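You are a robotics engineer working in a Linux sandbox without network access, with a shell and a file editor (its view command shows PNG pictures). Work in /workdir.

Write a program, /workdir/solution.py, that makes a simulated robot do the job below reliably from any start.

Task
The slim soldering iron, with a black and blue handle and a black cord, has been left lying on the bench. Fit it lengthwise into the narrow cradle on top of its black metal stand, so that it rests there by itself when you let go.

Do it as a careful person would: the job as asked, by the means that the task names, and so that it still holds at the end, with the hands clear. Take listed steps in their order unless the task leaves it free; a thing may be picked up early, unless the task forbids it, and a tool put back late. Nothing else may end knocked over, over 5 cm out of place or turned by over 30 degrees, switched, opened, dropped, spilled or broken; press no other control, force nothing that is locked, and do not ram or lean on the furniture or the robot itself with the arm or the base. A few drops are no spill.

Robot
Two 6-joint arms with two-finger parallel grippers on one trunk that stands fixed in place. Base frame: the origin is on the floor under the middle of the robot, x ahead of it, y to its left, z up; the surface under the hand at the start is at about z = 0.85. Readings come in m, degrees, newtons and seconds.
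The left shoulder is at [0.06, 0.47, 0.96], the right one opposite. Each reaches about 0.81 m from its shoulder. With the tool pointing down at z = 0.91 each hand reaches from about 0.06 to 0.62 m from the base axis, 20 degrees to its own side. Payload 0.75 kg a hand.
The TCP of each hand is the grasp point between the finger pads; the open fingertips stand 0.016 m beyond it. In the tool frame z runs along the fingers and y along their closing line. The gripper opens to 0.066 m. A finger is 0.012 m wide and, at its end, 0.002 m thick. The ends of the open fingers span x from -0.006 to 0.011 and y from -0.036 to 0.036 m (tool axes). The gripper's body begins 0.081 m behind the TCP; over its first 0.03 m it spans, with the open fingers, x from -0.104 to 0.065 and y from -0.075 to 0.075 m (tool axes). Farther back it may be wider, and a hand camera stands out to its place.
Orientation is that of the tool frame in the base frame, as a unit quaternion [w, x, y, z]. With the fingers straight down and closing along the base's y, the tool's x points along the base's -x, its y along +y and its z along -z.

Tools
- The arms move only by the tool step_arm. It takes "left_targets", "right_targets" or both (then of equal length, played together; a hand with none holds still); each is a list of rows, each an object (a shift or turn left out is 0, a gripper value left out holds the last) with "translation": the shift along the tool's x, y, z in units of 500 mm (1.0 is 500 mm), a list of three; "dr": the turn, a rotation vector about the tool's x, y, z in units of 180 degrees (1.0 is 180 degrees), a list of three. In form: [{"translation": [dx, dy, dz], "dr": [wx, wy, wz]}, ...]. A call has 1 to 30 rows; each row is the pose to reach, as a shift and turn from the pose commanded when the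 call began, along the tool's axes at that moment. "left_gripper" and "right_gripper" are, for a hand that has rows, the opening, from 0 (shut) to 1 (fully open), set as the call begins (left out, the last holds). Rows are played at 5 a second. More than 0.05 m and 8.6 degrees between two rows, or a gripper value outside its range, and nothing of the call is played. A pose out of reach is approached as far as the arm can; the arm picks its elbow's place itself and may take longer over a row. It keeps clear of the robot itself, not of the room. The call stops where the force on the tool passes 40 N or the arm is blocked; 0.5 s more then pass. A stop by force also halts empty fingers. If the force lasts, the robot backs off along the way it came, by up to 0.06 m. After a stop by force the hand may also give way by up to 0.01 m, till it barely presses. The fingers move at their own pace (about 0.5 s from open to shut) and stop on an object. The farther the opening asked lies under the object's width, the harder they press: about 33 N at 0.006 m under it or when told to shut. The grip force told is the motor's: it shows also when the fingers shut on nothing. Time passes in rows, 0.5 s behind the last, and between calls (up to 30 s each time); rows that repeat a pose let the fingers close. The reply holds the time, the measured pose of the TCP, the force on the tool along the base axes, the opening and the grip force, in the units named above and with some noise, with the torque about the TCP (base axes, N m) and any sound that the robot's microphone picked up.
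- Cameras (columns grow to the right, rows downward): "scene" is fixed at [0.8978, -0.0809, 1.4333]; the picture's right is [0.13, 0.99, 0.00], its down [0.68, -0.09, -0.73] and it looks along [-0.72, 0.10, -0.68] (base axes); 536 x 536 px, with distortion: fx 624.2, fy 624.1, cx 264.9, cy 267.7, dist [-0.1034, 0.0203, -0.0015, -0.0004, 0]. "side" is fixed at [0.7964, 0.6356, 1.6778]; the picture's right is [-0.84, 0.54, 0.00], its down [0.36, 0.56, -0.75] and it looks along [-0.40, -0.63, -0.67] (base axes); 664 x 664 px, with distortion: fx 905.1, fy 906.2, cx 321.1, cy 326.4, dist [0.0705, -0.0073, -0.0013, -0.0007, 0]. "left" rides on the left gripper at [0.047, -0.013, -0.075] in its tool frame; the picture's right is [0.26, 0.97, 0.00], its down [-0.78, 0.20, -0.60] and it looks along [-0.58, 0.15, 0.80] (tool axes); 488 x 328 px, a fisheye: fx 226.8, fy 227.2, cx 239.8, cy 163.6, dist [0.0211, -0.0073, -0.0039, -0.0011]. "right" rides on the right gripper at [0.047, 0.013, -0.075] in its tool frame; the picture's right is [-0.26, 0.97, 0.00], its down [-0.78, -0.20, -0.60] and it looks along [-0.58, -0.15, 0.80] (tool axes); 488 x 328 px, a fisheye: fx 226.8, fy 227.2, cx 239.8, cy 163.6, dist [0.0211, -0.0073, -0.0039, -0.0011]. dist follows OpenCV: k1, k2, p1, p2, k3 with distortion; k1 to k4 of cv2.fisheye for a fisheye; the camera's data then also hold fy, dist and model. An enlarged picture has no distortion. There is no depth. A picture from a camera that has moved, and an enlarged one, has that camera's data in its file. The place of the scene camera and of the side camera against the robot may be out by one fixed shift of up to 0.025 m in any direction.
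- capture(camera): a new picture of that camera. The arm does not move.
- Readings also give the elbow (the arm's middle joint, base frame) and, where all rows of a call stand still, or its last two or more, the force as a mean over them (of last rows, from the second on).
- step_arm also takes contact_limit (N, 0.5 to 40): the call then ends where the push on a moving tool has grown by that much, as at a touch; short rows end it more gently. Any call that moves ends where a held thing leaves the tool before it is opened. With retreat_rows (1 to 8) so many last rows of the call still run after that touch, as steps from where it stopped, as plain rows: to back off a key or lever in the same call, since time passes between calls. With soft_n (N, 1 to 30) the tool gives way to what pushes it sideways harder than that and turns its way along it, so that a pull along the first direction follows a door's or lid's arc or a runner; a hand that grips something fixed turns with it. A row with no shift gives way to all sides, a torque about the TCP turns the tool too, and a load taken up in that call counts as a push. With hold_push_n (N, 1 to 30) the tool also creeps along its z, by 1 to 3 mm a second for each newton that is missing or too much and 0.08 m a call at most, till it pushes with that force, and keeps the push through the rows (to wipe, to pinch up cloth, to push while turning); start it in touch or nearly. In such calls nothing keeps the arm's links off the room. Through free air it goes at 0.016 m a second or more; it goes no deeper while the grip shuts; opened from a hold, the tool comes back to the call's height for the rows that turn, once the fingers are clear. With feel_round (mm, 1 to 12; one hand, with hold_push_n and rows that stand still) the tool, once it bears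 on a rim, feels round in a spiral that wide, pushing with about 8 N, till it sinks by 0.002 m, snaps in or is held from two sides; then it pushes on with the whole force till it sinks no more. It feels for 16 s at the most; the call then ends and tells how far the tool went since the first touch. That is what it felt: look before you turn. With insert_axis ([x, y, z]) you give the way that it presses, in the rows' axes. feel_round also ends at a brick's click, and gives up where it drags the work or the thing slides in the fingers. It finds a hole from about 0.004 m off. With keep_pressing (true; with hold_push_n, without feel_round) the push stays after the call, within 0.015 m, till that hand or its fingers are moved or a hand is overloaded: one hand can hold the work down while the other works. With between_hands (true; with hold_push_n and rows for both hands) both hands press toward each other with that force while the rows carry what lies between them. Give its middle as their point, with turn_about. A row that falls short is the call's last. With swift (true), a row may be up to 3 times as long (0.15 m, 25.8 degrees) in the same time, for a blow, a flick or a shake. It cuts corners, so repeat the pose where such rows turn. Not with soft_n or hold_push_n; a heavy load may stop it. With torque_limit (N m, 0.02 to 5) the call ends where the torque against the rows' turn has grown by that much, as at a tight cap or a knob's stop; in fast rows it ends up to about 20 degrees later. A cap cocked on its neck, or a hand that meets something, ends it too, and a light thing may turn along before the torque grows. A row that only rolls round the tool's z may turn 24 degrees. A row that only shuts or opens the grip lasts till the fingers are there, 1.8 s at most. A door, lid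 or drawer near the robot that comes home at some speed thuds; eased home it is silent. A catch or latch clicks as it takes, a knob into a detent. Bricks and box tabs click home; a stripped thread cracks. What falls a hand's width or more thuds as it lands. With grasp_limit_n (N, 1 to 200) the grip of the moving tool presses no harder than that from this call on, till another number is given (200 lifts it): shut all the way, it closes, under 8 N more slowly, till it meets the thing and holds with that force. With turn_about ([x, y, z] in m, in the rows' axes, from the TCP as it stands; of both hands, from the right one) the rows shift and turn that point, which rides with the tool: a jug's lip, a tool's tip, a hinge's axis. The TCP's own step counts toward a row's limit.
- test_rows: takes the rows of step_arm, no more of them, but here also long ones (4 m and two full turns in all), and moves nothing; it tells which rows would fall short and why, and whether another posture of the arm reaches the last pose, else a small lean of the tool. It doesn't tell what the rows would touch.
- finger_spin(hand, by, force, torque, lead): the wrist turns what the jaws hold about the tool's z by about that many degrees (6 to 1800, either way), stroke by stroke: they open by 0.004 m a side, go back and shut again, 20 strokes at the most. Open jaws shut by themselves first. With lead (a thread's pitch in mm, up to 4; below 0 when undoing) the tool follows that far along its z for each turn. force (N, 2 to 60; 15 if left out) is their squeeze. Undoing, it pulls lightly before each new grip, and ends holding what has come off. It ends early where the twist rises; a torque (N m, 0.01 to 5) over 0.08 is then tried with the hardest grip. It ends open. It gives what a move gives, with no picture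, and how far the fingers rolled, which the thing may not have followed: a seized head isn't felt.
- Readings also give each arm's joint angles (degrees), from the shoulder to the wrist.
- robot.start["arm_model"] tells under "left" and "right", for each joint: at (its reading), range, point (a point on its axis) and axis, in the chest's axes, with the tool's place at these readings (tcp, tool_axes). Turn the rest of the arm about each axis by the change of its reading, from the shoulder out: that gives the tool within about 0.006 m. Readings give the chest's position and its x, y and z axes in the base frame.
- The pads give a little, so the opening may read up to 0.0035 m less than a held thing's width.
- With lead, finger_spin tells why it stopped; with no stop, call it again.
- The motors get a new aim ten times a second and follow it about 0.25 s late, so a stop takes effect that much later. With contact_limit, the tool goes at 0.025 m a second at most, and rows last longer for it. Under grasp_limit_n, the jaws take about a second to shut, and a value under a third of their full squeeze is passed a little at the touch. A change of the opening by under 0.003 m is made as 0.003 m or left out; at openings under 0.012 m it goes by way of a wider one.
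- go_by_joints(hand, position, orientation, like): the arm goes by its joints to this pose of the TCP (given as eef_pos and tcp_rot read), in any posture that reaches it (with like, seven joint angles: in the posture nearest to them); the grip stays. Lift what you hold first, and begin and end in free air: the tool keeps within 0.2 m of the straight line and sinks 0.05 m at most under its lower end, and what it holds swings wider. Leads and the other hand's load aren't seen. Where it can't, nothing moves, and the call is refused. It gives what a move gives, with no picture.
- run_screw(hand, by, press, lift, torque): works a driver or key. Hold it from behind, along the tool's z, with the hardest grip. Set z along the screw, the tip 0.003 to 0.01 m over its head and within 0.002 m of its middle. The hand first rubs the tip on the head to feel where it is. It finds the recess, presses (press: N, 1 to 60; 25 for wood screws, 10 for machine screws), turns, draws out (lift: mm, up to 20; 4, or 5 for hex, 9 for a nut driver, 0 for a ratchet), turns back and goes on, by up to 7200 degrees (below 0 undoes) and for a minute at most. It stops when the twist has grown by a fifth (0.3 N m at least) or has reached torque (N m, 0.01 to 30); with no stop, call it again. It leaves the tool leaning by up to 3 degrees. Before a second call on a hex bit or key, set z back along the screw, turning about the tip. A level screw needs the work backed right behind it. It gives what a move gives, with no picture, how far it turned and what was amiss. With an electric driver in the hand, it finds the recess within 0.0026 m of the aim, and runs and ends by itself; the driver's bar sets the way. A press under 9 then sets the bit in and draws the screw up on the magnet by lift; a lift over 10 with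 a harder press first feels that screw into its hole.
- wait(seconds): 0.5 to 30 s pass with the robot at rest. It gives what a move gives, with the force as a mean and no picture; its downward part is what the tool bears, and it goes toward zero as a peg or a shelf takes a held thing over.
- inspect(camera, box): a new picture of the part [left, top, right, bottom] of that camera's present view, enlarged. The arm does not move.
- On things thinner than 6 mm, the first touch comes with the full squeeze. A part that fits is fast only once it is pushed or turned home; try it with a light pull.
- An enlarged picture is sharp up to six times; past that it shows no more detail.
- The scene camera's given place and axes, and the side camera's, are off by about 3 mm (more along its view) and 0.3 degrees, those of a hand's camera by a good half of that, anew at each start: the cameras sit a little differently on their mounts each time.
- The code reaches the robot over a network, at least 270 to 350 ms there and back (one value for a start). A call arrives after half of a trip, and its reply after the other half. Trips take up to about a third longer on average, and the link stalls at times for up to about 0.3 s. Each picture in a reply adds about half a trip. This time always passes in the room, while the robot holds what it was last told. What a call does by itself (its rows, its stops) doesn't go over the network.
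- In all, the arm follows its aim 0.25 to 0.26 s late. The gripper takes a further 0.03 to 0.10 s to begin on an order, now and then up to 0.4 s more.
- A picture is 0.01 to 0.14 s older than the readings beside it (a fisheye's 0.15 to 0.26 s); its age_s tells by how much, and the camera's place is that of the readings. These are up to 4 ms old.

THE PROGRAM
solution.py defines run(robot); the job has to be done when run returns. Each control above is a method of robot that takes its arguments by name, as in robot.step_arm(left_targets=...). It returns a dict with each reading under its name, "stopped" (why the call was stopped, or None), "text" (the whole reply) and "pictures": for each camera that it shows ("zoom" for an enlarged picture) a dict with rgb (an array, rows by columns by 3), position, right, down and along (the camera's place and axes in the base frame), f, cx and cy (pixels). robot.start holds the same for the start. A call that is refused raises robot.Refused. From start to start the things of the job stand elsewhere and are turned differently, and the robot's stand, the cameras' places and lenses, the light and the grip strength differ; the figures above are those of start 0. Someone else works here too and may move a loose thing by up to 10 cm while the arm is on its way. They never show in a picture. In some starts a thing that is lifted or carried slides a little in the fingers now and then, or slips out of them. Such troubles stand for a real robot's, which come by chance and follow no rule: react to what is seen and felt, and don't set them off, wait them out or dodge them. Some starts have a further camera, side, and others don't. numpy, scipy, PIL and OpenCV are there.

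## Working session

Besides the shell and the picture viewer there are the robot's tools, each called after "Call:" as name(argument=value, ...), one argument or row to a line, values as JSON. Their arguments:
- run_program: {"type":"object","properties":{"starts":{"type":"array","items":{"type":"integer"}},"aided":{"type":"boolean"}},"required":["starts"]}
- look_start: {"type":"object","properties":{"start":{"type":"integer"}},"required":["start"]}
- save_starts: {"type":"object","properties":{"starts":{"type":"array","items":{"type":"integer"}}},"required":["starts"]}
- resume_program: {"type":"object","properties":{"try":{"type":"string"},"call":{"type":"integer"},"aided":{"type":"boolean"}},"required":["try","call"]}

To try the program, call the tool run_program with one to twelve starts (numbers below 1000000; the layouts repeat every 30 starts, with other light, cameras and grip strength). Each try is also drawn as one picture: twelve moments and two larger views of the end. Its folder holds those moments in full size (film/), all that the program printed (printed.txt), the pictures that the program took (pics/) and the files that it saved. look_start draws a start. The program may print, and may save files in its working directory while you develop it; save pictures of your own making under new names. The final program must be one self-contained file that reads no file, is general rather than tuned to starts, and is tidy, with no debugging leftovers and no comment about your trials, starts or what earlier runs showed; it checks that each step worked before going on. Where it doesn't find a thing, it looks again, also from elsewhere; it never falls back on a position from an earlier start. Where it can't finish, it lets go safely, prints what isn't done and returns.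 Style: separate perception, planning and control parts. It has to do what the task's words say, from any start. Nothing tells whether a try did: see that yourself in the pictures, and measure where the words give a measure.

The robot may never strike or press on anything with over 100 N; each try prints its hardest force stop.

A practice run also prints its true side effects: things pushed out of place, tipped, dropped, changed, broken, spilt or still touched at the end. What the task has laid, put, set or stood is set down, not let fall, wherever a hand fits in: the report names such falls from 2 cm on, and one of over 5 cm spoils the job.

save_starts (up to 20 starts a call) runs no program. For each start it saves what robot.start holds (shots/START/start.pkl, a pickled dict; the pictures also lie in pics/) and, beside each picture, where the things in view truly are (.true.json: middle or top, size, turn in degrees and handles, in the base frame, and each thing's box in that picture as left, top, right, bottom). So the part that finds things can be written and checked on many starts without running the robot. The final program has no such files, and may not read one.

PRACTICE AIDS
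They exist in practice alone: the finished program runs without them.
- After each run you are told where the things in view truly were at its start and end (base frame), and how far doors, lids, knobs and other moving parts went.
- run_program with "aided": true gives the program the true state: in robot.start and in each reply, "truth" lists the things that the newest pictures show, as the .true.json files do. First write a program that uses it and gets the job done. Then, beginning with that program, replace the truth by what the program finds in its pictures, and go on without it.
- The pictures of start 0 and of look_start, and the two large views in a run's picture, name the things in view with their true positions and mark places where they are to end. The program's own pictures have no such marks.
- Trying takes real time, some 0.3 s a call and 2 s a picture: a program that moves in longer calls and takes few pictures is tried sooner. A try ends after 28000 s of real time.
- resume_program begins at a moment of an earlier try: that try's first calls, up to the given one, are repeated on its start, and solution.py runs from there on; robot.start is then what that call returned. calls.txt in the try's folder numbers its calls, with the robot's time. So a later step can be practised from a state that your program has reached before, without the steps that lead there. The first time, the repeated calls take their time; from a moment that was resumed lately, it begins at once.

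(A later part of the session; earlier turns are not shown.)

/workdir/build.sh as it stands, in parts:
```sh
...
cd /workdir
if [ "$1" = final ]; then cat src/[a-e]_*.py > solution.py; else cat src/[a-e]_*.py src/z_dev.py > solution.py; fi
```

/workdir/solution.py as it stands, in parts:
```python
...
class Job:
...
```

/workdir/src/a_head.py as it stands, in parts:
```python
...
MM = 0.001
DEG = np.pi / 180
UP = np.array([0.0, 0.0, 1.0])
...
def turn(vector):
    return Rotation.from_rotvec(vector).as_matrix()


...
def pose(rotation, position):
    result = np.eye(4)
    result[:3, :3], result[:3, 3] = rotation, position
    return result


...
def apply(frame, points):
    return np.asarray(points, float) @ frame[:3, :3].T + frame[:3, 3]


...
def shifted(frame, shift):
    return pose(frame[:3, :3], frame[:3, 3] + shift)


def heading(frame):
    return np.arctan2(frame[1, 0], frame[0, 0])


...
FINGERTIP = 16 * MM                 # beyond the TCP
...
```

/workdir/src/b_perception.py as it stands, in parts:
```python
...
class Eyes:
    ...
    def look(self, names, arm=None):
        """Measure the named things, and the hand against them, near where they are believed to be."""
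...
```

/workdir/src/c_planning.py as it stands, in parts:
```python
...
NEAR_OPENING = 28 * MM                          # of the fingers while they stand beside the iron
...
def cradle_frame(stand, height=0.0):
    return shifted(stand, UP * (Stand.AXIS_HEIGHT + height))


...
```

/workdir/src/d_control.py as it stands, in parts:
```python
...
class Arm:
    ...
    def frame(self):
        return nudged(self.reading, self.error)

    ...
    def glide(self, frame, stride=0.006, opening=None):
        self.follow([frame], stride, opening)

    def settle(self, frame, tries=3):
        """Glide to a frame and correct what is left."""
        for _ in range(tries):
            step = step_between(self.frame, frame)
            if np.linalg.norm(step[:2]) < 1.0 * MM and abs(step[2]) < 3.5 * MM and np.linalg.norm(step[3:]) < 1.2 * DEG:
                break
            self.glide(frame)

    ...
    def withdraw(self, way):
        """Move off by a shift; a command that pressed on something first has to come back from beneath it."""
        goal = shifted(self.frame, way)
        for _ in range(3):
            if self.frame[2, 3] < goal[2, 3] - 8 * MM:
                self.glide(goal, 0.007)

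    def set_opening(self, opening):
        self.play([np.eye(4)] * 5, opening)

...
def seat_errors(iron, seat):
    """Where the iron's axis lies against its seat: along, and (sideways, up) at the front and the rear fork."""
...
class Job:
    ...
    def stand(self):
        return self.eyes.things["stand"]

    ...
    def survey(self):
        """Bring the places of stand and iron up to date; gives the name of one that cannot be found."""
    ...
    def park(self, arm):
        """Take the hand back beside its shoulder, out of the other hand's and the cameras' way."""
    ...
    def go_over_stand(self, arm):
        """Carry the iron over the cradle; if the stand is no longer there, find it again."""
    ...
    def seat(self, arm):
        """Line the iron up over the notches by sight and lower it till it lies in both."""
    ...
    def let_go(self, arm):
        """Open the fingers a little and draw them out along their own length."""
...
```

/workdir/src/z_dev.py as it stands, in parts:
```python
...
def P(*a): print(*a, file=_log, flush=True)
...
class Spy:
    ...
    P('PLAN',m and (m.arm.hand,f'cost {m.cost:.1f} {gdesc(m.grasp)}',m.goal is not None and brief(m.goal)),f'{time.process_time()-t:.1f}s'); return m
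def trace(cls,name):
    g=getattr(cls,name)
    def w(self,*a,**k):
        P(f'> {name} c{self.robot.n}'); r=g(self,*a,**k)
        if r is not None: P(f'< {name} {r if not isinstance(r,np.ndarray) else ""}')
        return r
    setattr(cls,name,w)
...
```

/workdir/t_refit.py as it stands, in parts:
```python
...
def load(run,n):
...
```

```bash
cd /workdir && python3 - <<'E'
s=open('src/z_dev.py').read()
s=s.replace('''def trace(cls,name):
    g=getattr(cls,name)
    def w(self,*a,**k):
        P(f'> {name} c{self.robot.n}'); r=g(self,*a,**k)''','''ARM_KEYS=('lead','error','corrected_at','borrowed','held','depth_doubt')
def save_job(j):
    pickle.dump(dict(start=dict(j.robot.start),arms={h:{k:getattr(a,k) for k in ARM_KEYS} for h,a in j.arms.items()},eyes={k:getattr(j.eyes,k) for k in ('cameras','levelled','things')},job={k:getattr(j,k) for k in ('attempts','pickup')}),open(f'job{j.robot.n:03d}.pkl','wb'))
def load_job(robot,path):
    d=pickle.load(open(path,'rb')); now=robot.start
    robot.start={**d['start'],**{k:v for k,v in now.items() if k!='pictures'}}
    j=Job(robot)
    for h,a in j.arms.items(): a.__dict__.update(d['arms'][h])
    j.eyes.__dict__.update(d['eyes']); j.__dict__.update(d['job']); return j
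def trace(cls,name):
    g=getattr(cls,name)
    def w(self,*a,**k):
        if name in ('seat','let_go','set_down','pick'): save_job(self)
        P(f'> {name} c{self.robot.n}'); r=g(self,*a,**k)''')
open('src/z_dev.py','w').write(s)
open('src/x_exp.py','w').write('''
Job.ROUNDS=2
''')
E
cat > xb.sh <<'E'
#!/bin/bash
cd /workdir; cat src/[a-e]_*.py src/z_dev.py src/x_exp.py > solution.py
E
chmod +x xb.sh; ./xb.sh; grep -n "call 158" -B22 -A22 runs/018_start28/log.txt | cut -c1-230
```

```text
125- fit35 c133 t239 sc.irx0.37/0.33
126- fit36 c133 t239 sc.irx0.38/0.36
127- fit37 c137 t239 sc.st=0.96/0.79 sc.ir=0.94/0.82 si.st=0.86/0.60 si.ir=0.98/0.86
128-PLAN ('right', 'cost 2.8 f1 p32 r-5', False) 2.9s
129-       r go23 [ 182.2  360.2 -113.8] 31.7 off [ -0.7  -0.7 -18.7] 2.3 F[-11 -15   0] el 60 wr 31
130- fit38 c141 t258 sc.ir=0.93/0.67 si.ir=0.98/0.82 ri.ir=0.84/0.83
131-     iron [495.1  33.7 857.6] y-151.0 t0.3 err [  4.1 -17.2   2.5][-2.2  2.1  4.1] w 65.9 station 12.0 y 7.4 depth -55.0 pitch 27.0 skew 3.9 dd 0.0 TRUE [493.8  51.6 860.8] y-151.0 t-10.0
132-PLAN ('right', 'cost 2.7 f1 p28 r-5', False) 2.7s
133-> pick c141
134-       r go1 [ 18.7  20.6 -17.2] 4.5 off [1.2 1.6 3.4] 0.5 F[-18 -25  -2] el 49 wr 34
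135- fit39 c145 t265 sc.ir=0.97/0.00 si.ir=0.98/0.79 ri.ir=0.91/0.56
136-     iron [495.4  33.6 858.1] y-151.0 t0.4 err [  2.7 -16.6  -0.4][-1.2  0.7  3.2] w 28.1 station -9.6 y -2.4 depth -36.5 pitch 30.1 skew -0.5 dd 0.0 TRUE [493.8  51.6 860.8] y-151.0 t-10.0
137-       r go1 [ 13.    7.7 -15.9] 2.2 off [ 0.8 -0.1 -0.5] 0.4 F[-22 -28  -2] el 38 wr 31
138- fit40 c149 t270 sc.ir=0.96/0.00 si.ir=0.98/0.81 ri.ir=0.96/0.53
139-     iron [495.3  33.7 858. ] y-151.1 t0.5 err [  2.4 -16.4  -2.2][-0.8 -0.1  3. ] w 28.1 station -14.5 y -0.7 depth -15.6 pitch 29.2 skew -0.4 dd 0.0 TRUE [493.8  51.6 860.8] y-151.0 t-10.0
140-       r go1 [ 2.3  2.3 -5. ] 1.3 off [-0.2 -0.1 -0.4] 0.3 F[-23 -29  -2] el 33 wr 30
141-       r go1 [  0.2   0.1 -15.6] 0.3 off [0.3 0.8 3.9] 0.7 F[19 25  6] el 35 wr 31
142-       r go1 [ 0.   0.  -2.9] 0.0 off [-0.1  0.   2.8] 0.2 F[17 24  8] el 36 wr 31
143-       r go1 [ 0.  0. 32.] 0.0 off [-0.1  1.8  6.4] 0.7 F[-24 -29  -4] el 29 wr 29
144- fit41 c157 t283 sc.ir=0.95/0.00 si.ir=0.98/0.87 ri.ir=0.93/0.83
145-     iron [494.   37.1 897.1] y-151.4 t-0.2 err [  0.9 -16.5  -2.8][-0.7 -0.3  2.7] w 14.1 station -7.8 y -0.2 depth 3.8 pitch 28.6 skew 0.4 dd 1.2 TRUE [494.   55.4 900.2] y-152.0 t-8.0
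146-> seat c157
147:  !! call 158 step_arm stopped in row 7 (right hand): the force on the tool passed its limit at 40 N (the readings are from after the stop); the commanded pose is now the measured one []
148-SETBACK the right hand was stopped (stopped in row 7 (right hand): the force on the tool passed its limit at 40 N (the readings are from after the stop); the commanded pose is now the measured one)
149-       r go17 [ -14.7 -141.1   44.3] 62.0 off [ 13.4 128.  -47. ] 57.2 F[-20 -25  -3] el 33 wr 23
150-> recover c158
151-> put_back c158
152-> set_down c160
153-  !! call 161 step_arm stopped in row 7 (right hand): the force on the tool passed its limit at 40 N (the readings are from after the stop); the commanded pose is now the measured one []
154-SETBACK the right hand was stopped (stopped in row 7 (right hand): the force on the tool passed its limit at 40 N (the readings are from after the stop); the commanded pose is now the measured one)
155-       r go5 [-41.9 -17.4  -5.9] 12.6 off [31.7 11.4 -1.7] 10.1 F[-20 -25  -4] el 36 wr 20
156-> put_back_blind c161
157-  !! call 162 step_arm stopped in row 11 (right hand): the force on the tool passed its limit at 40 N (the readings are from after the stop); the commanded pose is now the measured one []
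158-SETBACK the right hand was stopped (stopped in row 11 (right hand): the force on the tool passed its limit at 40 N (the readings are from after the stop); the commanded pose is now the measured one)
159-       r go5 [13.3 15.1  1.1] 11.9 off [  1.5  -2.4 -10. ] 1.8 F[-17 -22  -6] el 34 wr 28
160-> let_go c162
161-  !! call 164 step_arm stopped in row 5 (right hand): the force on the tool passed its limit at 40 N (the readings are from after the stop); the commanded pose is now the measured one []
162-SETBACK the right hand was stopped (stopped in row 5 (right hand): the force on the tool passed its limit at 40 N (the readings are from after the stop); the commanded pose is now the measured one)
163-       r go1 [ -9.9 -10.3  26.4] 0.0 off [  5.4   6.2 -28. ] 1.0 F[-17 -21  -2] el 35 wr 28
164-> let_go c164
165-  !! call 166 step_arm stopped in row 6 (right hand): the force on the tool passed its limit at 40 N (the readings are from after the stop); the commanded pose is now the measured one []
166-SETBACK the right hand was stopped (stopped in row 6 (right hand): the force on the tool passed its limit at 40 N (the readings are from after the stop); the commanded pose is now the measured one)
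167-       r go1 [ -9.7 -10.   26.6] 0.0 off [  6.    6.2 -26.7] 0.9 F[-4 -6  0] el 37 wr 28
168-       r go25 [-212.8 -363.6  153.2] 27.3 off [-0.9 -0.9 -2.8] 0.5 F[10  8  3] el 111 wr 5
169-> survey c168
```

Call:
run_program(
  starts=[25,1],
  aided=true,
)

```text
start 25: the program ran to its end; ended at 170 s after 105 calls; force stops 0; side effects: none; picture: runs/019_start25/film.png
truly, at the start (base frame, m): soldering iron middle [0.489, 0.078, 0.859], turned -81.0 degrees; iron cradle top [0.48, -0.086, 0.886], turned -90.0 degrees; iron stand middle [0.48, -0.117, 0.876], turned -90.0 degrees; scrap tin middle [0.35, 0.35, 0.87], turned -90.0 degrees; new carbon filter middle [0.39, -0.388, 0.856], turned 0.0 degrees; reset button middle [0.615, 0.233, 0.867], slid to -0.0 (shut 0.0, open 0.002); probe cable middle [0.639, -0.228, 0.852]; iron cord middle [0.705, 0.186, 0.873]; oscilloscope probe middle [0.726, -0.16, 0.855], turned 0.0 degrees; flux brush middle [0.648, -0.36, 0.86], turned 0.0 degrees
truly, at the end (base frame, m): soldering iron middle [0.483, -0.071, 0.895], turned -90.0 degrees; iron cradle top [0.48, -0.086, 0.886], turned -90.0 degrees; scrap tin middle [0.35, 0.35, 0.87], turned -90.0 degrees; new carbon filter middle [0.39, -0.388, 0.856], turned 0.0 degrees; iron stand middle [0.48, -0.117, 0.876], turned -90.0 degrees; reset button middle [0.615, 0.233, 0.867], slid to -0.0 (shut 0.0, open 0.002); pliers middle [0.631, -0.423, 0.858], turned 0.0 degrees; probe cable middle [0.639, -0.228, 0.852]; flux brush middle [0.648, -0.36, 0.86], turned 0.0 degrees
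truly, parts that move: reset button slides from 0 (shut) to 2 (open) mm: -0 at the start, -0 to -0 on the way, -0 at the end
Not done: the iron could not be brought to rest in the cradle.

start 1: the program ran to its end; ended at 104 s after 59 calls; force stops 0; side effects: none; picture: runs/019_start1/film.png
truly, at the start (base frame, m): soldering iron middle [0.628, 0.104, 0.859], turned -51.0 degrees; iron cradle top [0.53, -0.036, 0.886], turned -90.0 degrees; scrap tin middle [0.4, 0.4, 0.87], turned -90.0 degrees; iron stand middle [0.53, -0.067, 0.876], turned -90.0 degrees; new carbon filter middle [0.44, -0.338, 0.856], turned 0.0 degrees; reset button middle [0.665, 0.283, 0.867], slid to -0.0 (shut 0.0, open 0.002); board power switch middle [0.666, 0.433, 0.873], slid to 0.0 (shut 0.0, open 0.005); iron cord middle [0.755, 0.222, 0.869]
truly, at the end (base frame, m): soldering iron middle [0.531, -0.048, 0.901], turned -90.0 degrees; iron cradle top [0.53, -0.036, 0.886], turned -90.0 degrees; scrap tin middle [0.4, 0.4, 0.87], turned -90.0 degrees; new carbon filter middle [0.44, -0.338, 0.856], turned 0.0 degrees; reset button middle [0.665, 0.283, 0.867], slid to -0.0 (shut 0.0, open 0.002); board power switch middle [0.666, 0.433, 0.873], slid to 0.0 (shut 0.0, open 0.005); iron stand middle [0.53, -0.067, 0.876], turned -90.0 degrees; pliers middle [0.681, -0.373, 0.858], turned 0.0 degrees
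truly, parts that move: reset button slides from 0 (shut) to 2 (open) mm: -0 at the start, -0 to -0 on the way, -0 at the end; board power switch slides from 0 (shut) to 5 (open) mm: 0 at the start, 0 to 0 on the way, 0 at the end; temperature dial turns from 0 (shut) to 270 (open) degrees: 0 at the start, 0 to 0 on the way, 0 at the end
The iron rests in its cradle.
```

```bash
cd /workdir && python3 - <<'E'
import glob,re,numpy as np
rows=[]
for d in sorted(glob.glob('runs/01[5-9]*')):
    try: L=open(d+'/log.txt').read().split('\n')
    except: continue
    r=[]
    for l in L:
        m=re.search(r'([rl]) go\d+ \[(.*?)\].*F\[(.*?)\] el (-?\d+)',l)
        if m:
            F=np.array(m.group(3).split(),float); r.append((float(m.group(4)),np.linalg.norm(F),m.group(1)))
    if r:
        rows+=r; k=max(r,key=lambda x:x[1]); print(d[5:],'min el',min(x[0] for x in r),'maxF',round(k[1]),'at',k[0],k[2],'K',round(max(x[1]*np.sin(np.radians(x[0])) for x in r if x[0]<70),1))
a=np.array([r[:2] for r in rows])
for lo in range(5,90,5):
    s=a[(a[:,0]>=lo)&(a[:,0]<lo+5)]
    if len(s): print(lo,len(s),np.percentile(s[:,1],[50,90,100]).round())
E
```

```text
015_start1 min el 18.0 maxF 35 at 38.0 l K 25.8
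016_start10 min el 51.0 maxF 31 at 60.0 l K 26.7
016_start11 min el 44.0 maxF 32 at 44.0 r K 22.4
016_start12 min el 46.0 maxF 28 at 48.0 r K 22.6
016_start4 min el 47.0 maxF 31 at 56.0 r K 25.4
016_start5 min el 44.0 maxF 30 at 46.0 l K 23.0
016_start6 min el 40.0 maxF 35 at 50.0 l K 27.0
016_start8 min el 45.0 maxF 30 at 49.0 r K 25.5
016_start9 min el 40.0 maxF 34 at 40.0 l K 24.3
017_start13 min el 38.0 maxF 31 at 53.0 r K 25.0
017_start14 min el 44.0 maxF 30 at 48.0 l K 22.1
017_start15 min el 49.0 maxF 30 at 55.0 l K 24.4
017_start16 min el 52.0 maxF 29 at 52.0 r K 23.5
017_start17 min el 29.0 maxF 34 at 29.0 r K 21.3
017_start18 min el 47.0 maxF 31 at 61.0 r K 27.8
017_start19 min el 51.0 maxF 29 at 59.0 l K 24.9
017_start20 min el 46.0 maxF 32 at 51.0 l K 24.6
017_start6 min el 49.0 maxF 31 at 60.0 l K 26.7
018_start21 min el 44.0 maxF 27 at 46.0 r K 19.2
018_start22 min el 52.0 maxF 29 at 58.0 l K 24.6
018_start23 min el 50.0 maxF 31 at 56.0 r K 26.1
018_start24 min el 38.0 maxF 33 at 44.0 l K 23.1
018_start25 min el 46.0 maxF 32 at 52.0 r K 25.2
018_start26 min el 44.0 maxF 33 at 52.0 l K 26.2
018_start27 min el 45.0 maxF 40 at 45.0 r K 28.3
018_start28 min el 29.0 maxF 38 at 29.0 r K 29.1
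018_start29 min el 42.0 maxF 33 at 44.0 r K 24.3
019_start1 min el 46.0 maxF 27 at 47.0 l K 23.5
019_start25 min el 52.0 maxF 31 at 56.0 r K 25.9
15 1 [11. 11. 11.]
25 2 [36. 37. 38.]
30 4 [30. 36. 37.]
35 25 [27. 34. 36.]
40 51 [17. 33. 35.]
45 152 [16. 29. 40.]
50 377 [15. 28. 35.]
55 325 [15. 27. 35.]
60 178 [13. 25. 31.]
65 100 [11. 22. 30.]
70 57 [10. 22. 27.]
75 14 [10. 21. 21.]
80 10 [13. 20. 21.]
85 15 [17. 20. 22.]
```

```bash
cd /workdir && ls runs/019_start25/*.pkl runs/019_start1/*.pkl | grep job; grep -n "^> \|^PLAN" runs/019_start25/log.txt runs/019_start1/log.txt; python3 summ.py 019; sed -n 1,60p runs/018_start28/log.txt | grep -v "^ fit" | cut -c1-220
```

```text
runs/019_start1/job017.pkl
runs/019_start1/job036.pkl
runs/019_start1/job052.pkl
runs/019_start25/job016.pkl
runs/019_start25/job032.pkl
runs/019_start25/job038.pkl
runs/019_start25/job055.pkl
runs/019_start25/job070.pkl
runs/019_start25/job092.pkl
runs/019_start25/log.txt:1:> do c0
runs/019_start25/log.txt:4:> survey c2
runs/019_start25/log.txt:14:PLAN ('left', 'cost 0.6 f1 p-8 r-0', '[431.8  -2.  858.5] y-135.0 t0.0') 2.6s
runs/019_start25/log.txt:18:PLAN ('left', 'cost 0.3 f1 p-12 r0', '[431.8  -2.  858.5] y-135.0 t0.0') 2.6s
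runs/019_start25/log.txt:19:> pick c16
runs/019_start25/log.txt:43:> set_down c32
runs/019_start25/log.txt:60:> let_go c38
runs/019_start25/log.txt:64:> survey c42
runs/019_start25/log.txt:73:PLAN ('right', 'cost 0.3 f1 p12 r-0', False) 0.1s
runs/019_start25/log.txt:77:PLAN ('right', 'cost 0.4 f1 p16 r0', False) 0.2s
runs/019_start25/log.txt:78:> pick c55
runs/019_start25/log.txt:90:> seat c70
runs/019_start25/log.txt:113:> let_go c92
runs/019_start25/log.txt:117:> survey c96
runs/019_start1/log.txt:1:> do c0
runs/019_start1/log.txt:4:> survey c2
runs/019_start1/log.txt:11:PLAN ('left', 'cost 2.9 f1 p-24 r5', False) 2.5s
runs/019_start1/log.txt:15:PLAN ('left', 'cost 4.0 f1 p-28 r5', False) 2.5s
runs/019_start1/log.txt:16:> pick c17
runs/019_start1/log.txt:32:> seat c36
runs/019_start1/log.txt:49:> let_go c52
runs/019_start1/log.txt:53:> survey c57
== 019_start1 The iron rests in its cradle. calls 59
   P left 2.9 f1 p-24 r5 False
   P left 4.0 f1 p-28 r5 False
    held w 11.0 station 4.3 y 0.2 depth 7.1 pitch -29.0 skew 0.6
    rel seat 2.6 y[0.5 0.3] z[0.8 0.3]  TRUE 4.5 y[ 0.1 -0.7] z0.7 st-90
    end al -3.5 y[0.9 1. ] z[9.2 1.2] st -90 TRUE z 7.7
== 019_start25 Not done: the iron could not be brought to rest in the cradle. calls 105
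   P left 0.6 f1 p-8 r-0 [431.8  -2.  ] y-135.0 
   P left 0.3 f1 p-12 r0 [431.8  -2.  ] y-135.0 
    held w 13.9 station -24.3 y -1.3 depth 11.5 pitch -12.2 skew -0.0
   P right 0.3 f1 p12 r-0 False
   P right 0.4 f1 p16 r0 False
    held w 12.5 station -2.4 y 0.2 depth 10.4 pitch 15.1 skew 0.4
    rel seat -0.4 y[0.2 0.2] z[1.  0.9]  TRUE 0.0 y[0. 0.] z0.7 st-90
    end al -30.9 y[2.8 2.8] z[12.3  0.1] st -90 TRUE z 1.7
> do c0
       r go15 [   7.9 -238.5  -41.7] 30.8 off [-0.3 -0.8 -2.1] 0.6 F[11  8  5] el 112 wr -0
       l go22 [ -36.3 -391.6  -28.9] 31.1 off [ 0.5  0.3 -3.6] 1.0 F[-9  6 -5] el 112 wr 1
> survey c2
PLAN ('left', 'cost 0.7 f1 p28 r5', '[421.6   5.6 858.5] y-157.5 t0.0') 2.8s
       l go21 [ 281.2 -218.  -114. ] 47.0 off [ -1.5  -1.2 -12.3] 1.7 F[-16  15  -2] el 60 wr 54
     iron [581.3 115.9 858. ] y-175.1 t-1.2 err [  5.4 -10.2  -7.5][-0.8  1.6  2.1] w 65.9 station -10.2 y 8.4 depth -44.0 pitch 25.0 skew 2.3 dd 0.0 TRUE [580.9 132.4 859.6] y-175.0 t-2.0
PLAN ('left', 'cost 0.5 f1 p28 r-0', '[421.6   5.6 858.5] y-157.5 t0.0') 2.4s
> pick c16
       l go1 [12.6  6.3 -9.6] 5.9 off [-1.  -0.5  0.8] 0.5 F[-16  14   0] el 60 wr 53
     iron [581.3 115.9 857.9] y-175.1 t-1.4 err [ 5.3 -9.8 -7.1][-0.7  1.4  2.3] w 28.1 station -22.2 y 0.2 depth -36.8 pitch 28.4 skew 0.1 dd 0.0 TRUE [580.9 132.4 859.6] y-175.0 t-2.0
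       l go1 [ 17.6   1.5 -16.9] 0.5 off [-0.2  1.7 -1.1] 0.2 F[-19  14   0] el 55 wr 51
       l go1 [ 0.2 -1.7  1.1] 0.2 off [ 2.3 -0.6  4. ] 0.5 F[-13   9  -4] el 54 wr 51
       l go1 [-2.3  0.6 -4. ] 0.5 off [-1.8  1.1 -5.2] 0.5 F[-1  2 -2] el 56 wr 51
     iron [581.3 116.  858.3] y-175.3 t-0.9 err [  5.6 -10.   -7.4][-0.8  2.5  2.2] w 28.1 station -24.6 y -1.2 depth -10.3 pitch 27.0 skew -0.1 dd 0.0 TRUE [580.9 132.4 859.6] y-175.0 t-2.0
       l go1 [ 5.4 -0.6 -1.3] 1.0 off [ 1.2 -1.1  2.2] 0.1 F[-15  11   1] el 54 wr 51
       l go1 [-1.2  1.1 -2.2] 0.1 off [-0.7  2.3 -6.3] 0.6 F[ 14 -12   0] el 56 wr 52
       l go1 [ 0.7 -2.3  6.3] 0.6 off [ 0.7 -0.4  4.7] 0.4 F[-10   8  -5] el 54 wr 51
       l go1 [ -0.7   0.4 -20.7] 0.4 off [ 1.2  0.1 -0.8] 0.2 F[  9 -10  11] el 56 wr 53
       l go1 [ 0.  0. 32.] 0.0 off [-0.4  1.1 -2.8] 0.4 F[  1  -2 -10] el 53 wr 50
     iron [581.  113.4 887.9] y-174.9 t-0.4 err [  5.  -10.4  -7.6][-0.8  2.4  2.4] w 13.7 station -20.3 y -1.7 depth 10.5 pitch 28.5 skew -0.1 dd 1.2 TRUE [579.9 130.4 889.6] y-175.0 t-2.0
> set_down c35
       l go12 [-161.1 -102.7    0.5] 17.4 off [0.8 1.2 4.9] 0.9 F[ 2 -2  6] el 54 wr 87
     iron [422.1   8.2 892.6] y-157.7 t-1.9 err [ 6.2 -9.  -7.1][-0.3  1.2  2.5] w 13.7 station -22.2 y -1.2 depth 9.9 pitch 28.7 skew 0.0 dd 1.0 TRUE [421.8  26.  893.8] y-158.0 t-3.0
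       l go1 [ -0.3  -2.5 -16.8] 1.9 off [0.2 0.2 0.1] 0.5 F[-11  19   0] el 54 wr 87
       l go1 [ -0.2  -0.2 -16.1] 0.5 off [-0.   0.8 -0.8] 0.3 F[ 2 -2  5] el 55 wr 88
> let_go c41
       l go1 [-13.3  -5.7  26.3] 0.0 off [ 0.5 -1.4 -0.8] 0.2 F[ 6 -9 -7] el 53 wr 87
       l go1 [-17.7  -7.5  35.1] 0.0 off [-1.2  1.  -1.6] 0.1 F[ 1 -2 -8] el 50 wr 87
       l go22 [-125.8  338.1  126.6] 59.9 off [-0.2  3.3  2. ] 1.3 F[10 -7  3] el 113 wr -4
> survey c45
     iron [421.6   6.4 859.6] y-157.4 t-0.1
     seat inf y[inf inf] z[inf inf] sd[6.1 6.  1.5] stand [ 481.7 -104.5  850. ] y-89.6 t0.1 TRUE inf y[inf inf] z-35.3 st-90
PLAN ('left', 'cost 0.7 f1 p32 r5', '[421.6   5.5 858.5] y-157.5 t0.0') 2.9s
       l go22 [ 223.  -288.8 -122.4] 63.7 off [-1.6  0.1 -8.7] 1.3 F[-12  16   0] el 54 wr 83
     iron [526.2  56.2 857.8] y-156.3 t0.5 err [ 5.5 -9.1 -5.3][-0.5  1.6  2.2] w 65.5 station -14.7 y -2.9 depth -60.3 pitch 31.5 skew -0.2 dd 1.0 TRUE [525.5  73.5 859.9] y-156.0 t-7.0
PLAN ('left', 'cost 0.7 f1 p32 r5', '[421.6   5.5 858.5] y-157.5 t0.0') 3.5s
> pick c58
       l go1 [ 19.2   4.7 -21. ] 1.4 off [ 1.1 -0.7  1.6] 0.3 F[-8  7  4] el 54 wr 83
     iron [526.1  56.3 857.8] y-156.4 t0.8 err [ 5.8 -9.1 -5.5][-0.7  2.   2.2] w 27.8 station -23.4 y 1.4 depth -37.3 pitch 31.8 skew 0.2 dd 1.0 TRUE [525.5  73.5 859.9] y-156.0 t-7.0
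```

```bash
cd /workdir && cat > src/x_exp.py <<'E'

def report(j,tag,arm=None):
    eyes=j.eyes
    if arm is None: j.survey()
    else: eyes.look(['stand','iron'],arm)
    a,f=seat_errors(j.iron,cradle_frame(j.stand)); t=_truth
    print(tag,f'along {a*1e3:.1f} y',(f[:,0]*1e3).round(1),'z',(f[:,1]*1e3).round(1),'stand',(j.stand[:2,3]*1e3).round(),round(heading(j.stand)/DEG),'w',arm and round(arm.opening*1e3,1))
def grip(arm,opening,n,limit=None):
    a={arm.hand+'_targets':[{'translation':[0,0,0]}]*n,arm.hand+'_gripper':opening/0.066}
    if limit: a['grasp_limit_n']=limit
    arm.state.update(arm.robot.step_arm(**a)); print('grip',opening,limit,arm.opening,arm.state[arm.hand+'_grasp_force'])
def run(robot):
    robot=Spy(robot)
    j=load_job(robot,'/workdir/runs/019_start25/job092.pkl'); arm=j.arms['right']
    report(j,'before',arm)
    arm.glide(shifted(arm.frame,-j.stand[:3,0]*4.5*MM),0.002)
    report(j,'pulled back',arm)
    for lim in (10,4,2,1):
        grip(arm,0,10,lim); report(j,f'limit {lim}',arm)
    j.let_go(arm); j.park(arm); report(j,'end')
E
./xb.sh; sed -n 88,95p runs/019_start25/calls.txt; sed -n 104,114p runs/019_start25/log.txt | cut -c1-200
```

```text
88 143.8 s capture
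89 147.8 s step_arm
90 148.2 s inspect
91 148.7 s inspect
92 149.3 s capture
93 152.2 s step_arm
94 154.8 s step_arm
95 157.2 s step_arm
     seat 0.5 y[ 0.1 -0.1] z[22.9 22.8] sd[0.2 0.2 0.3] stand [491.6 -77.3 850. ] y-89.9 t0.0 TRUE 0.0 y[0. 0.] z22.7 st-90
       r go1 [  0.1   0.4 -14.9] 0.3 off [-0.1 -0.   2.5] 0.6 F[13 10  3] el 59 wr -51
 fit50 c88 t142 sc.st=0.93/0.73 sc.ir=0.95/0.82 si.st=0.83/0.58 si.ir=0.74/0.69 ri.st=0.89/0.82 ri.ir=0.92/0.75
     iron [491.5 -76.8 903.3] y-90.2 t0.1 err [11.9 14.1  2.4][ 4.5 -1.6  3.1] w 12.5 station -3.3 y 1.3 depth 9.0 pitch 17.8 skew 0.5 dd 0.4
     seat -0.5 y[-0.1  0.1] z[10. 10.] sd[0.2 0.2 0.3] stand [491.6 -77.3 850. ] y-89.9 t0.1 TRUE -1.0 y[0. 0.] z9.7 st-90
       r go1 [  0.   -0.5 -11.5] 0.3 off [-0.4  0.6  2.3] 0.5 F[11  8  4] el 61 wr -52
 fit51 c92 t148 sc.st=0.93/0.66 sc.ir=0.95/0.78 si.st=0.86/0.58 si.ir=0.64/0.64 ri.st=0.87/0.73 ri.ir=0.59/0.76
     iron [491.8 -76.9 894.3] y-89.9 t0.1 err [12.4 13.6  2.7][ 4.3 -1.4  2.9] w 12.3 station -3.1 y 1.3 depth 8.9 pitch 17.9 skew 0.3 dd 0.4
     seat -0.4 y[0.2 0.2] z[1.  0.9] sd[0.2 0.2 0.3] stand [491.6 -77.3 850. ] y-89.9 t0.0 TRUE 0.0 y[0. 0.] z0.7 st-90
> let_go c92
       r go1 [-0.9 -9.1 28.6] 0.0 off [-0.9 -0.7 -1.6] 0.4 F[-3  0 -9] el 61 wr -52
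```

Call:
resume_program(
  try="019_start25",
  call=92,
  aided=true,
)

```text
start 25: the program ran to its end; ended at 193 s after 29 calls; force stops 0; side effects: none; picture: runs/020_start25/film.png
truly, at the start (base frame, m): soldering iron middle [0.489, 0.078, 0.859], turned -81.0 degrees; iron cradle top [0.48, -0.086, 0.886], turned -90.0 degrees; iron stand middle [0.48, -0.117, 0.876], turned -90.0 degrees; scrap tin middle [0.35, 0.35, 0.87], turned -90.0 degrees; new carbon filter middle [0.39, -0.388, 0.856], turned 0.0 degrees; reset button middle [0.615, 0.233, 0.867], slid to -0.0 (shut 0.0, open 0.002); probe cable middle [0.639, -0.228, 0.852]; iron cord middle [0.705, 0.186, 0.873]; oscilloscope probe middle [0.726, -0.16, 0.855], turned 0.0 degrees; flux brush middle [0.648, -0.36, 0.86], turned 0.0 degrees
truly, at the end (base frame, m): soldering iron middle [0.481, -0.096, 0.898], turned -91.0 degrees; iron cradle top [0.481, -0.085, 0.886], turned -90.0 degrees; scrap tin middle [0.35, 0.35, 0.87], turned -90.0 degrees; new carbon filter middle [0.39, -0.388, 0.856], turned 0.0 degrees; iron stand middle [0.481, -0.115, 0.876], turned -90.0 degrees; reset button middle [0.615, 0.233, 0.867], slid to -0.0 (shut 0.0, open 0.002); pliers middle [0.631, -0.423, 0.858], turned 0.0 degrees; probe cable middle [0.639, -0.228, 0.852]; flux brush middle [0.648, -0.36, 0.86], turned 0.0 degrees
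truly, parts that move: reset button slides from 0 (shut) to 2 (open) mm: -0 at the start, -0 to -0 on the way, -0 at the end
before along -0.4 y [-0. -0.] z [0.7 0.6] stand [492. -77.] -90 w 12.3
pulled back along -3.8 y [0.9 1. ] z [0.5 0.6] stand [492. -77.] -90 w 12.3
grip 0 10 0.0127 10.6
limit 10 along -4.0 y [0.9 1. ] z [0.6 0.7] stand [492. -77.] -90 w 12.7
grip 0 4 0.0132 4.7
limit 4 along -4.1 y [0.8 1. ] z [0.5 0.6] stand [493. -76.] -90 w 13.2
grip 0 2 0.0132 4.1
limit 2 along -4.0 y [0.5 1. ] z [0.4 0.6] stand [493. -76.] -90 w 13.2
grip 0 1 0.0132 3.5
limit 1 along -4.0 y [0.4 0.9] z [0.4 0.4] stand [493. -76.] -90 w 13.2
end along -4.8 y [0.  0.5] z [5.5 0.5] stand [492. -76.] -90 w None
```

```bash
cd /workdir && mkdir -p queue && rm -f queue/* && cat > src/x_exp.py <<'E'
import os,json
def report(j,tag,arm=None):
    eyes=j.eyes
    if arm is None: j.survey()
    else: eyes.look(['stand','iron'],arm)
    a,f=seat_errors(j.iron,cradle_frame(j.stand)); t=_truth
    print(tag,f'along {a*1e3:.1f} y',(f[:,0]*1e3).round(1),'z',(f[:,1]*1e3).round(1),'stand',(j.stand[:2,3]*1e3).round(),round(heading(j.stand)/DEG),'w',arm and round(arm.opening*1e3,1))
def grip(arm,opening,n,limit=None):
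    a={arm.hand+'_targets':[{'translation':[0,0,0]}]*n,arm.hand+'_gripper':opening/0.066}
    if limit: a['grasp_limit_n']=limit
    arm.state.update(arm.robot.step_arm(**a))
def run(robot):
    robot=Spy(robot)
    X=json.load(open('/workdir/queue/x.json')); 
    k=len([f for f in os.listdir('/workdir/queue') if f.startswith('used')])
    try: open(f'/workdir/queue/used{k}','w').close()
    except Exception as e: print(e)
    x=X[k]; print(x)
    j=load_job(robot,'/workdir/runs/'+x['job']); arm=[a for a in j.arms.values() if a.held is not None][0]
    if x.get('drag'):
        j.go_over_stand(arm); f=arm.frame
        for d in x['drag']:
            g=shifted(f,j.stand[:3,:3]@np.array(d[:3])*MM)
            if len(d)>3: 
                c=(g@arm.held)[:3,3]; R=turn(j.stand[:3,:3]@np.array(d[3:])*DEG); g=pose(R@g[:3,:3],c+R@(g[:3,3]-c))
            arm.glide(g,0.012)
        arm.glide(f,0.012)
    if x.get('seat',1): j.seat(arm)
    if x.get('back'):
        a,_=seat_errors(j.iron,cradle_frame(j.stand))
        arm.glide(shifted(arm.frame,j.stand[:3,0]*(x['back']*MM-a)),0.002)
    report(j,'held',arm)
    for lim in x.get('lims',()): grip(arm,0,6,lim)
    j.let_go(arm); j.park(arm); report(j,'end')
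E
./xb.sh; python3 - <<'E'
import json
J='019_start25/job070.pkl'
json.dump([dict(job=J,drag=[[80,0,0]]),dict(job=J,drag=[[80,0,0]],back=-4.9),dict(job=J,back=-4.9),dict(job=J,drag=[[80,-60,0]],back=-4.9)],open('/workdir/queue/x.json','w'))
E
```

```text
(no output)
```

Call:
resume_program(
  try="019_start25",
  call=70,
)

```text
start 25: the program ran to its end; ended at 178 s after 39 calls; force stops 0; side effects: none; picture: runs/021_start25/film.png
truly, at the start (base frame, m): soldering iron middle [0.489, 0.078, 0.859], turned -81.0 degrees; iron cradle top [0.48, -0.086, 0.886], turned -90.0 degrees; iron stand middle [0.48, -0.117, 0.876], turned -90.0 degrees; scrap tin middle [0.35, 0.35, 0.87], turned -90.0 degrees; new carbon filter middle [0.39, -0.388, 0.856], turned 0.0 degrees; reset button middle [0.615, 0.233, 0.867], slid to -0.0 (shut 0.0, open 0.002); probe cable middle [0.639, -0.228, 0.852]; iron cord middle [0.705, 0.186, 0.873]; oscilloscope probe middle [0.726, -0.16, 0.855], turned 0.0 degrees; flux brush middle [0.648, -0.36, 0.86], turned 0.0 degrees
truly, at the end (base frame, m): soldering iron middle [0.483, -0.071, 0.895], turned -90.0 degrees; iron cradle top [0.48, -0.086, 0.886], turned -90.0 degrees; scrap tin middle [0.35, 0.35, 0.87], turned -90.0 degrees; new carbon filter middle [0.39, -0.388, 0.856], turned 0.0 degrees; iron stand middle [0.48, -0.117, 0.876], turned -90.0 degrees; reset button middle [0.615, 0.233, 0.867], slid to -0.0 (shut 0.0, open 0.002); pliers middle [0.631, -0.423, 0.858], turned 0.0 degrees; cross screwdriver middle [0.64, -0.475, 0.865], turned 0.0 degrees; probe cable middle [0.639, -0.228, 0.852]; flux brush middle [0.648, -0.36, 0.86], turned 0.0 degrees
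truly, parts that move: reset button slides from 0 (shut) to 2 (open) mm: -0 at the start, -0 to -0 on the way, -0 at the end
{'job': '019_start25/job070.pkl', 'drag': [[80, 0, 0]]}
held along -0.7 y [1.  0.7] z [0.6 0.7] stand [492. -77.] -90 w 12.3
end along -30.6 y [2.8 2.9] z [12.2  0.2] stand [492. -77.] -90 w None
```

```bash
cd /workdir && ls queue
```

```text
used0
x.json
```

Call:
resume_program(
  try="019_start25",
  call=70,
)

```text
start 25: the program ran to its end; ended at 177 s after 35 calls; force stops 0; side effects: none; picture: runs/022_start25/film.png
truly, at the start (base frame, m): soldering iron middle [0.489, 0.078, 0.859], turned -81.0 degrees; iron cradle top [0.48, -0.086, 0.886], turned -90.0 degrees; iron stand middle [0.48, -0.117, 0.876], turned -90.0 degrees; scrap tin middle [0.35, 0.35, 0.87], turned -90.0 degrees; new carbon filter middle [0.39, -0.388, 0.856], turned 0.0 degrees; reset button middle [0.615, 0.233, 0.867], slid to -0.0 (shut 0.0, open 0.002); probe cable middle [0.639, -0.228, 0.852]; iron cord middle [0.705, 0.186, 0.873]; oscilloscope probe middle [0.726, -0.16, 0.855], turned 0.0 degrees; flux brush middle [0.648, -0.36, 0.86], turned 0.0 degrees
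truly, at the end (base frame, m): soldering iron middle [0.481, -0.097, 0.9], turned -91.0 degrees; iron cradle top [0.48, -0.086, 0.886], turned -90.0 degrees; scrap tin middle [0.35, 0.35, 0.87], turned -90.0 degrees; new carbon filter middle [0.39, -0.388, 0.856], turned 0.0 degrees; iron stand middle [0.48, -0.116, 0.876], turned -90.0 degrees; reset button middle [0.615, 0.233, 0.867], slid to -0.0 (shut 0.0, open 0.002); pliers middle [0.631, -0.423, 0.858], turned 0.0 degrees; probe cable middle [0.639, -0.228, 0.852]; flux brush middle [0.648, -0.36, 0.86], turned 0.0 degrees
truly, parts that move: reset button slides from 0 (shut) to 2 (open) mm: -0 at the start, -0 to -0 on the way, -0 at the end
{'job': '019_start25/job070.pkl', 'drag': [[80, 0, 0]], 'back': -4.9}
held along -2.6 y [0.9 1. ] z [0.6 0.6] stand [492. -77.] -90 w 12.3
end along -4.5 y [0.  0.6] z [7.8 0.8] stand [492. -77.] -90 w None
```

Call:
resume_program(
  try="019_start25",
  call=70,
)

```text
start 25: the program ran to its end; ended at 163 s after 27 calls; force stops 0; side effects: none; picture: runs/023_start25/film.png
truly, at the start (base frame, m): soldering iron middle [0.489, 0.078, 0.859], turned -81.0 degrees; iron cradle top [0.48, -0.086, 0.886], turned -90.0 degrees; iron stand middle [0.48, -0.117, 0.876], turned -90.0 degrees; scrap tin middle [0.35, 0.35, 0.87], turned -90.0 degrees; new carbon filter middle [0.39, -0.388, 0.856], turned 0.0 degrees; reset button middle [0.615, 0.233, 0.867], slid to -0.0 (shut 0.0, open 0.002); probe cable middle [0.639, -0.228, 0.852]; iron cord middle [0.705, 0.186, 0.873]; oscilloscope probe middle [0.726, -0.16, 0.855], turned 0.0 degrees; flux brush middle [0.648, -0.36, 0.86], turned 0.0 degrees
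truly, at the end (base frame, m): soldering iron middle [0.481, -0.096, 0.901], turned -91.0 degrees; iron cradle top [0.481, -0.085, 0.886], turned -90.0 degrees; scrap tin middle [0.35, 0.35, 0.87], turned -90.0 degrees; new carbon filter middle [0.39, -0.388, 0.856], turned 0.0 degrees; iron stand middle [0.481, -0.116, 0.876], turned -90.0 degrees; reset button middle [0.615, 0.233, 0.867], slid to -0.0 (shut 0.0, open 0.002); pliers middle [0.631, -0.423, 0.858], turned 0.0 degrees; probe cable middle [0.639, -0.228, 0.852]; flux brush middle [0.648, -0.36, 0.86], turned 0.0 degrees
truly, parts that move: reset button slides from 0 (shut) to 2 (open) mm: -0 at the start, -0 to -0 on the way, -0 at the end
{'job': '019_start25/job070.pkl', 'back': -4.9}
held along -2.1 y [1. 1.] z [0.7 0.6] stand [492. -77.] -90 w 12.3
end along -4.6 y [-0.1  0.6] z [9.5 1.2] stand [492. -77.] -90 w None
```

```bash
cd /workdir && rm -f queue/* && python3 - <<'E'
s=open('src/x_exp.py').read()
s=s.replace('''    if x.get('back'):
        a,_=seat_errors(j.iron,cradle_frame(j.stand))
        arm.glide(shifted(arm.frame,j.stand[:3,0]*(x['back']*MM-a)),0.002)
    report(j,'held',arm)
''','''    for _ in range(3 if x.get('back') else 0):
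        a,_=seat_errors(j.iron,cradle_frame(j.stand))
        if a<-3.7*MM: break
        arm.glide(shifted(arm.frame,j.stand[:3,0]*(x['back']*MM-a)),0.002)
        report(j,'held',arm)
    if x.get('tow'):
        arm.glide(shifted(arm.frame,-j.stand[:3,0]*x['tow']*MM),0.003); j.eyes.things['stand']=shifted(j.stand,-j.stand[:3,0]*x['tow']*MM); report(j,'towed',arm)
''')
s=s.replace('''    j.let_go(arm); j.park''','''    if x.get('press'):
        f=arm.frame; j.eyes.things['iron']=f@arm.held; seat=j.iron; arm.held=None
        arm.set_opening(NEAR_OPENING); arm.withdraw(-35*MM*f[:3,2]); report(j,'released',arm)
        arm.set_opening(0.004)
        for rep in range(x['press']):
            tip=apply(seat,[8*MM,0,0]); R=arm.frame[:3,:3]
            def at(h): return pose(R,tip+UP*h-R[:,2]*FINGERTIP)
            arm.settle(at(22*MM)); report(j,'above',arm)
            arm.glide(at(6*MM),0.002); report(j,'pressed',arm); print(arm.frame[:3,3]-at(6*MM)[:3,3])
            arm.glide(at(22*MM),0.0005); report(j,'lifted',arm)
    j.let_go(arm); j.park''')
open('src/x_exp.py','w').write(s)
import json
J='019_start25/job092.pkl';K='019_start1/job052.pkl'
json.dump([dict(job=J,seat=0,back=-5,press=1),dict(job=J,seat=0,back=-5,tow=25),dict(job=K,seat=0,back=-5,press=1)],open('/workdir/queue/x.json','w'))
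E
./xb.sh
```

```text
(no output)
```

Call:
resume_program(
  try="019_start25",
  call=92,
)

```text
start 25: the program ran to its end; ended at 209 s after 35 calls; force stops 0; side effects: none; picture: runs/024_start25/film.png
truly, at the start (base frame, m): soldering iron middle [0.489, 0.078, 0.859], turned -81.0 degrees; iron cradle top [0.48, -0.086, 0.886], turned -90.0 degrees; iron stand middle [0.48, -0.117, 0.876], turned -90.0 degrees; scrap tin middle [0.35, 0.35, 0.87], turned -90.0 degrees; new carbon filter middle [0.39, -0.388, 0.856], turned 0.0 degrees; reset button middle [0.615, 0.233, 0.867], slid to -0.0 (shut 0.0, open 0.002); probe cable middle [0.639, -0.228, 0.852]; iron cord middle [0.705, 0.186, 0.873]; oscilloscope probe middle [0.726, -0.16, 0.855], turned 0.0 degrees; flux brush middle [0.648, -0.36, 0.86], turned 0.0 degrees
truly, at the end (base frame, m): soldering iron middle [0.482, -0.095, 0.897], turned -91.0 degrees; iron cradle top [0.481, -0.084, 0.886], turned -90.0 degrees; scrap tin middle [0.35, 0.35, 0.87], turned -90.0 degrees; new carbon filter middle [0.39, -0.388, 0.856], turned 0.0 degrees; iron stand middle [0.481, -0.115, 0.876], turned -90.0 degrees; reset button middle [0.615, 0.233, 0.867], slid to -0.0 (shut 0.0, open 0.002); pliers middle [0.631, -0.423, 0.858], turned 0.0 degrees; probe cable middle [0.639, -0.228, 0.852]; flux brush middle [0.648, -0.36, 0.86], turned 0.0 degrees
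truly, parts that move: reset button slides from 0 (shut) to 2 (open) mm: -0 at the start, -0 to -0 on the way, -0 at the end
{'job': '019_start25/job092.pkl', 'seat': 0, 'back': -5, 'press': 1}
held along -3.0 y [0.9 1. ] z [0.7 0.7] stand [492. -77.] -90 w 12.3
held along -4.0 y [1. 1.] z [2.  2.2] stand [493. -76.] -90 w 12.3
released along -4.8 y [0.1 1.1] z [6.8 1.5] stand [493. -75.] -90 w 28.3
above along -4.6 y [0.1 0.8] z [6.8 1.1] stand [493. -75.] -90 w 4.8
pressed along -4.1 y [-0.2  0.6] z [1.7 0. ] stand [493. -75.] -90 w 4.8
[-0.  0. -0.]
lifted along -4.6 y [-0.1  1. ] z [4.  0.7] stand [493. -75.] -90 w 4.8
end along -4.6 y [-0.   0.6] z [4.1 0.3] stand [493. -75.] -90 w None
```

Call:
resume_program(
  try="019_start25",
  call=92,
)

```text
start 25: the program ran to its end; ended at 180 s after 18 calls; force stops 0; side effects: none; picture: runs/025_start25/film.png
truly, at the start (base frame, m): soldering iron middle [0.489, 0.078, 0.859], turned -81.0 degrees; iron cradle top [0.48, -0.086, 0.886], turned -90.0 degrees; iron stand middle [0.48, -0.117, 0.876], turned -90.0 degrees; scrap tin middle [0.35, 0.35, 0.87], turned -90.0 degrees; new carbon filter middle [0.39, -0.388, 0.856], turned 0.0 degrees; reset button middle [0.615, 0.233, 0.867], slid to -0.0 (shut 0.0, open 0.002); probe cable middle [0.639, -0.228, 0.852]; iron cord middle [0.705, 0.186, 0.873]; oscilloscope probe middle [0.726, -0.16, 0.855], turned 0.0 degrees; flux brush middle [0.648, -0.36, 0.86], turned 0.0 degrees
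truly, at the end (base frame, m): soldering iron middle [0.484, -0.073, 0.898], turned -91.0 degrees; iron cradle top [0.483, -0.061, 0.886], turned -90.0 degrees; scrap tin middle [0.35, 0.35, 0.87], turned -90.0 degrees; new carbon filter middle [0.39, -0.388, 0.856], turned 0.0 degrees; iron stand middle [0.483, -0.092, 0.876], turned -90.0 degrees; reset button middle [0.615, 0.233, 0.867], slid to -0.0 (shut 0.0, open 0.002); pliers middle [0.631, -0.423, 0.858], turned 0.0 degrees; probe cable middle [0.639, -0.228, 0.852]; flux brush middle [0.648, -0.36, 0.86], turned 0.0 degrees
truly, parts that move: reset button slides from 0 (shut) to 2 (open) mm: -0 at the start, -0 to -0 on the way, -0 at the end
{'job': '019_start25/job092.pkl', 'seat': 0, 'back': -5, 'tow': 25}
held along -2.9 y [0.9 1. ] z [0.7 0.8] stand [492. -77.] -90 w 12.3
held along -4.1 y [1. 1.] z [1.7 1.8] stand [493. -76.] -90 w 12.3
towed along -3.9 y [-0.   0.3] z [0.5 0.5] stand [495. -53.] -90 w 12.3
end along -4.7 y [-0.   0.4] z [6.2 0.7] stand [495. -53.] -90 w None
```

Call:
resume_program(
  try="019_start1",
  call=52,
)

```text
start 1: the program ran to its end; ended at 160 s after 39 calls; force stops 0; side effects: none; picture: runs/026_start1/film.png
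truly, at the start (base frame, m): soldering iron middle [0.628, 0.104, 0.859], turned -51.0 degrees; iron cradle top [0.53, -0.036, 0.886], turned -90.0 degrees; scrap tin middle [0.4, 0.4, 0.87], turned -90.0 degrees; iron stand middle [0.53, -0.067, 0.876], turned -90.0 degrees; new carbon filter middle [0.44, -0.338, 0.856], turned 0.0 degrees; reset button middle [0.665, 0.283, 0.867], slid to -0.0 (shut 0.0, open 0.002); board power switch middle [0.666, 0.433, 0.873], slid to 0.0 (shut 0.0, open 0.005); iron cord middle [0.755, 0.222, 0.869]
truly, at the end (base frame, m): soldering iron middle [0.529, -0.036, 0.896], turned -91.0 degrees; iron cradle top [0.528, -0.024, 0.886], turned -91.0 degrees; scrap tin middle [0.4, 0.4, 0.87], turned -90.0 degrees; new carbon filter middle [0.44, -0.338, 0.856], turned 0.0 degrees; reset button middle [0.665, 0.283, 0.867], slid to -0.0 (shut 0.0, open 0.002); board power switch middle [0.666, 0.433, 0.873], slid to 0.0 (shut 0.0, open 0.005); iron stand middle [0.528, -0.054, 0.876], turned -91.0 degrees; pliers middle [0.681, -0.373, 0.858], turned 0.0 degrees
truly, parts that move: reset button slides from 0 (shut) to 2 (open) mm: -0 at the start, -0 to -0 on the way, -0 at the end; board power switch slides from 0 (shut) to 5 (open) mm: 0 at the start, 0 to 0 on the way, 0 at the end; temperature dial turns from 0 (shut) to 270 (open) degrees: 0 at the start, 0 to 0 on the way, 0 at the end
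{'job': '019_start1/job052.pkl', 'seat': 0, 'back': -5, 'press': 1}
held along 0.1 y [-0.7 -0.6] z [2.9 2.4] stand [512. -25.] -90 w 11.0
held along -0.1 y [-0.1 -0.6] z [3.5 2.8] stand [512. -19.] -90 w 11.0
held along -2.0 y [ 0.6 -0.3] z [5.5 4.8] stand [512. -17.] -91 w 11.0
released along -3.5 y [1.  0.8] z [5.6 0.8] stand [512. -16.] -91 w 28.1
above along -3.8 y [1.1 0.9] z [5.5 0.7] stand [512. -16.] -91 w 4.6
pressed along -3.7 y [1.1 1.1] z [0.2 0.7] stand [512. -16.] -91 w 4.6
[-0. -0. -0.]
lifted along -4.1 y [1.2 1.1] z [3.2 1. ] stand [512. -16.] -91 w 4.6
end along -4.1 y [1.  0.8] z [2.9 0.5] stand [512. -16.] -91 w None
```

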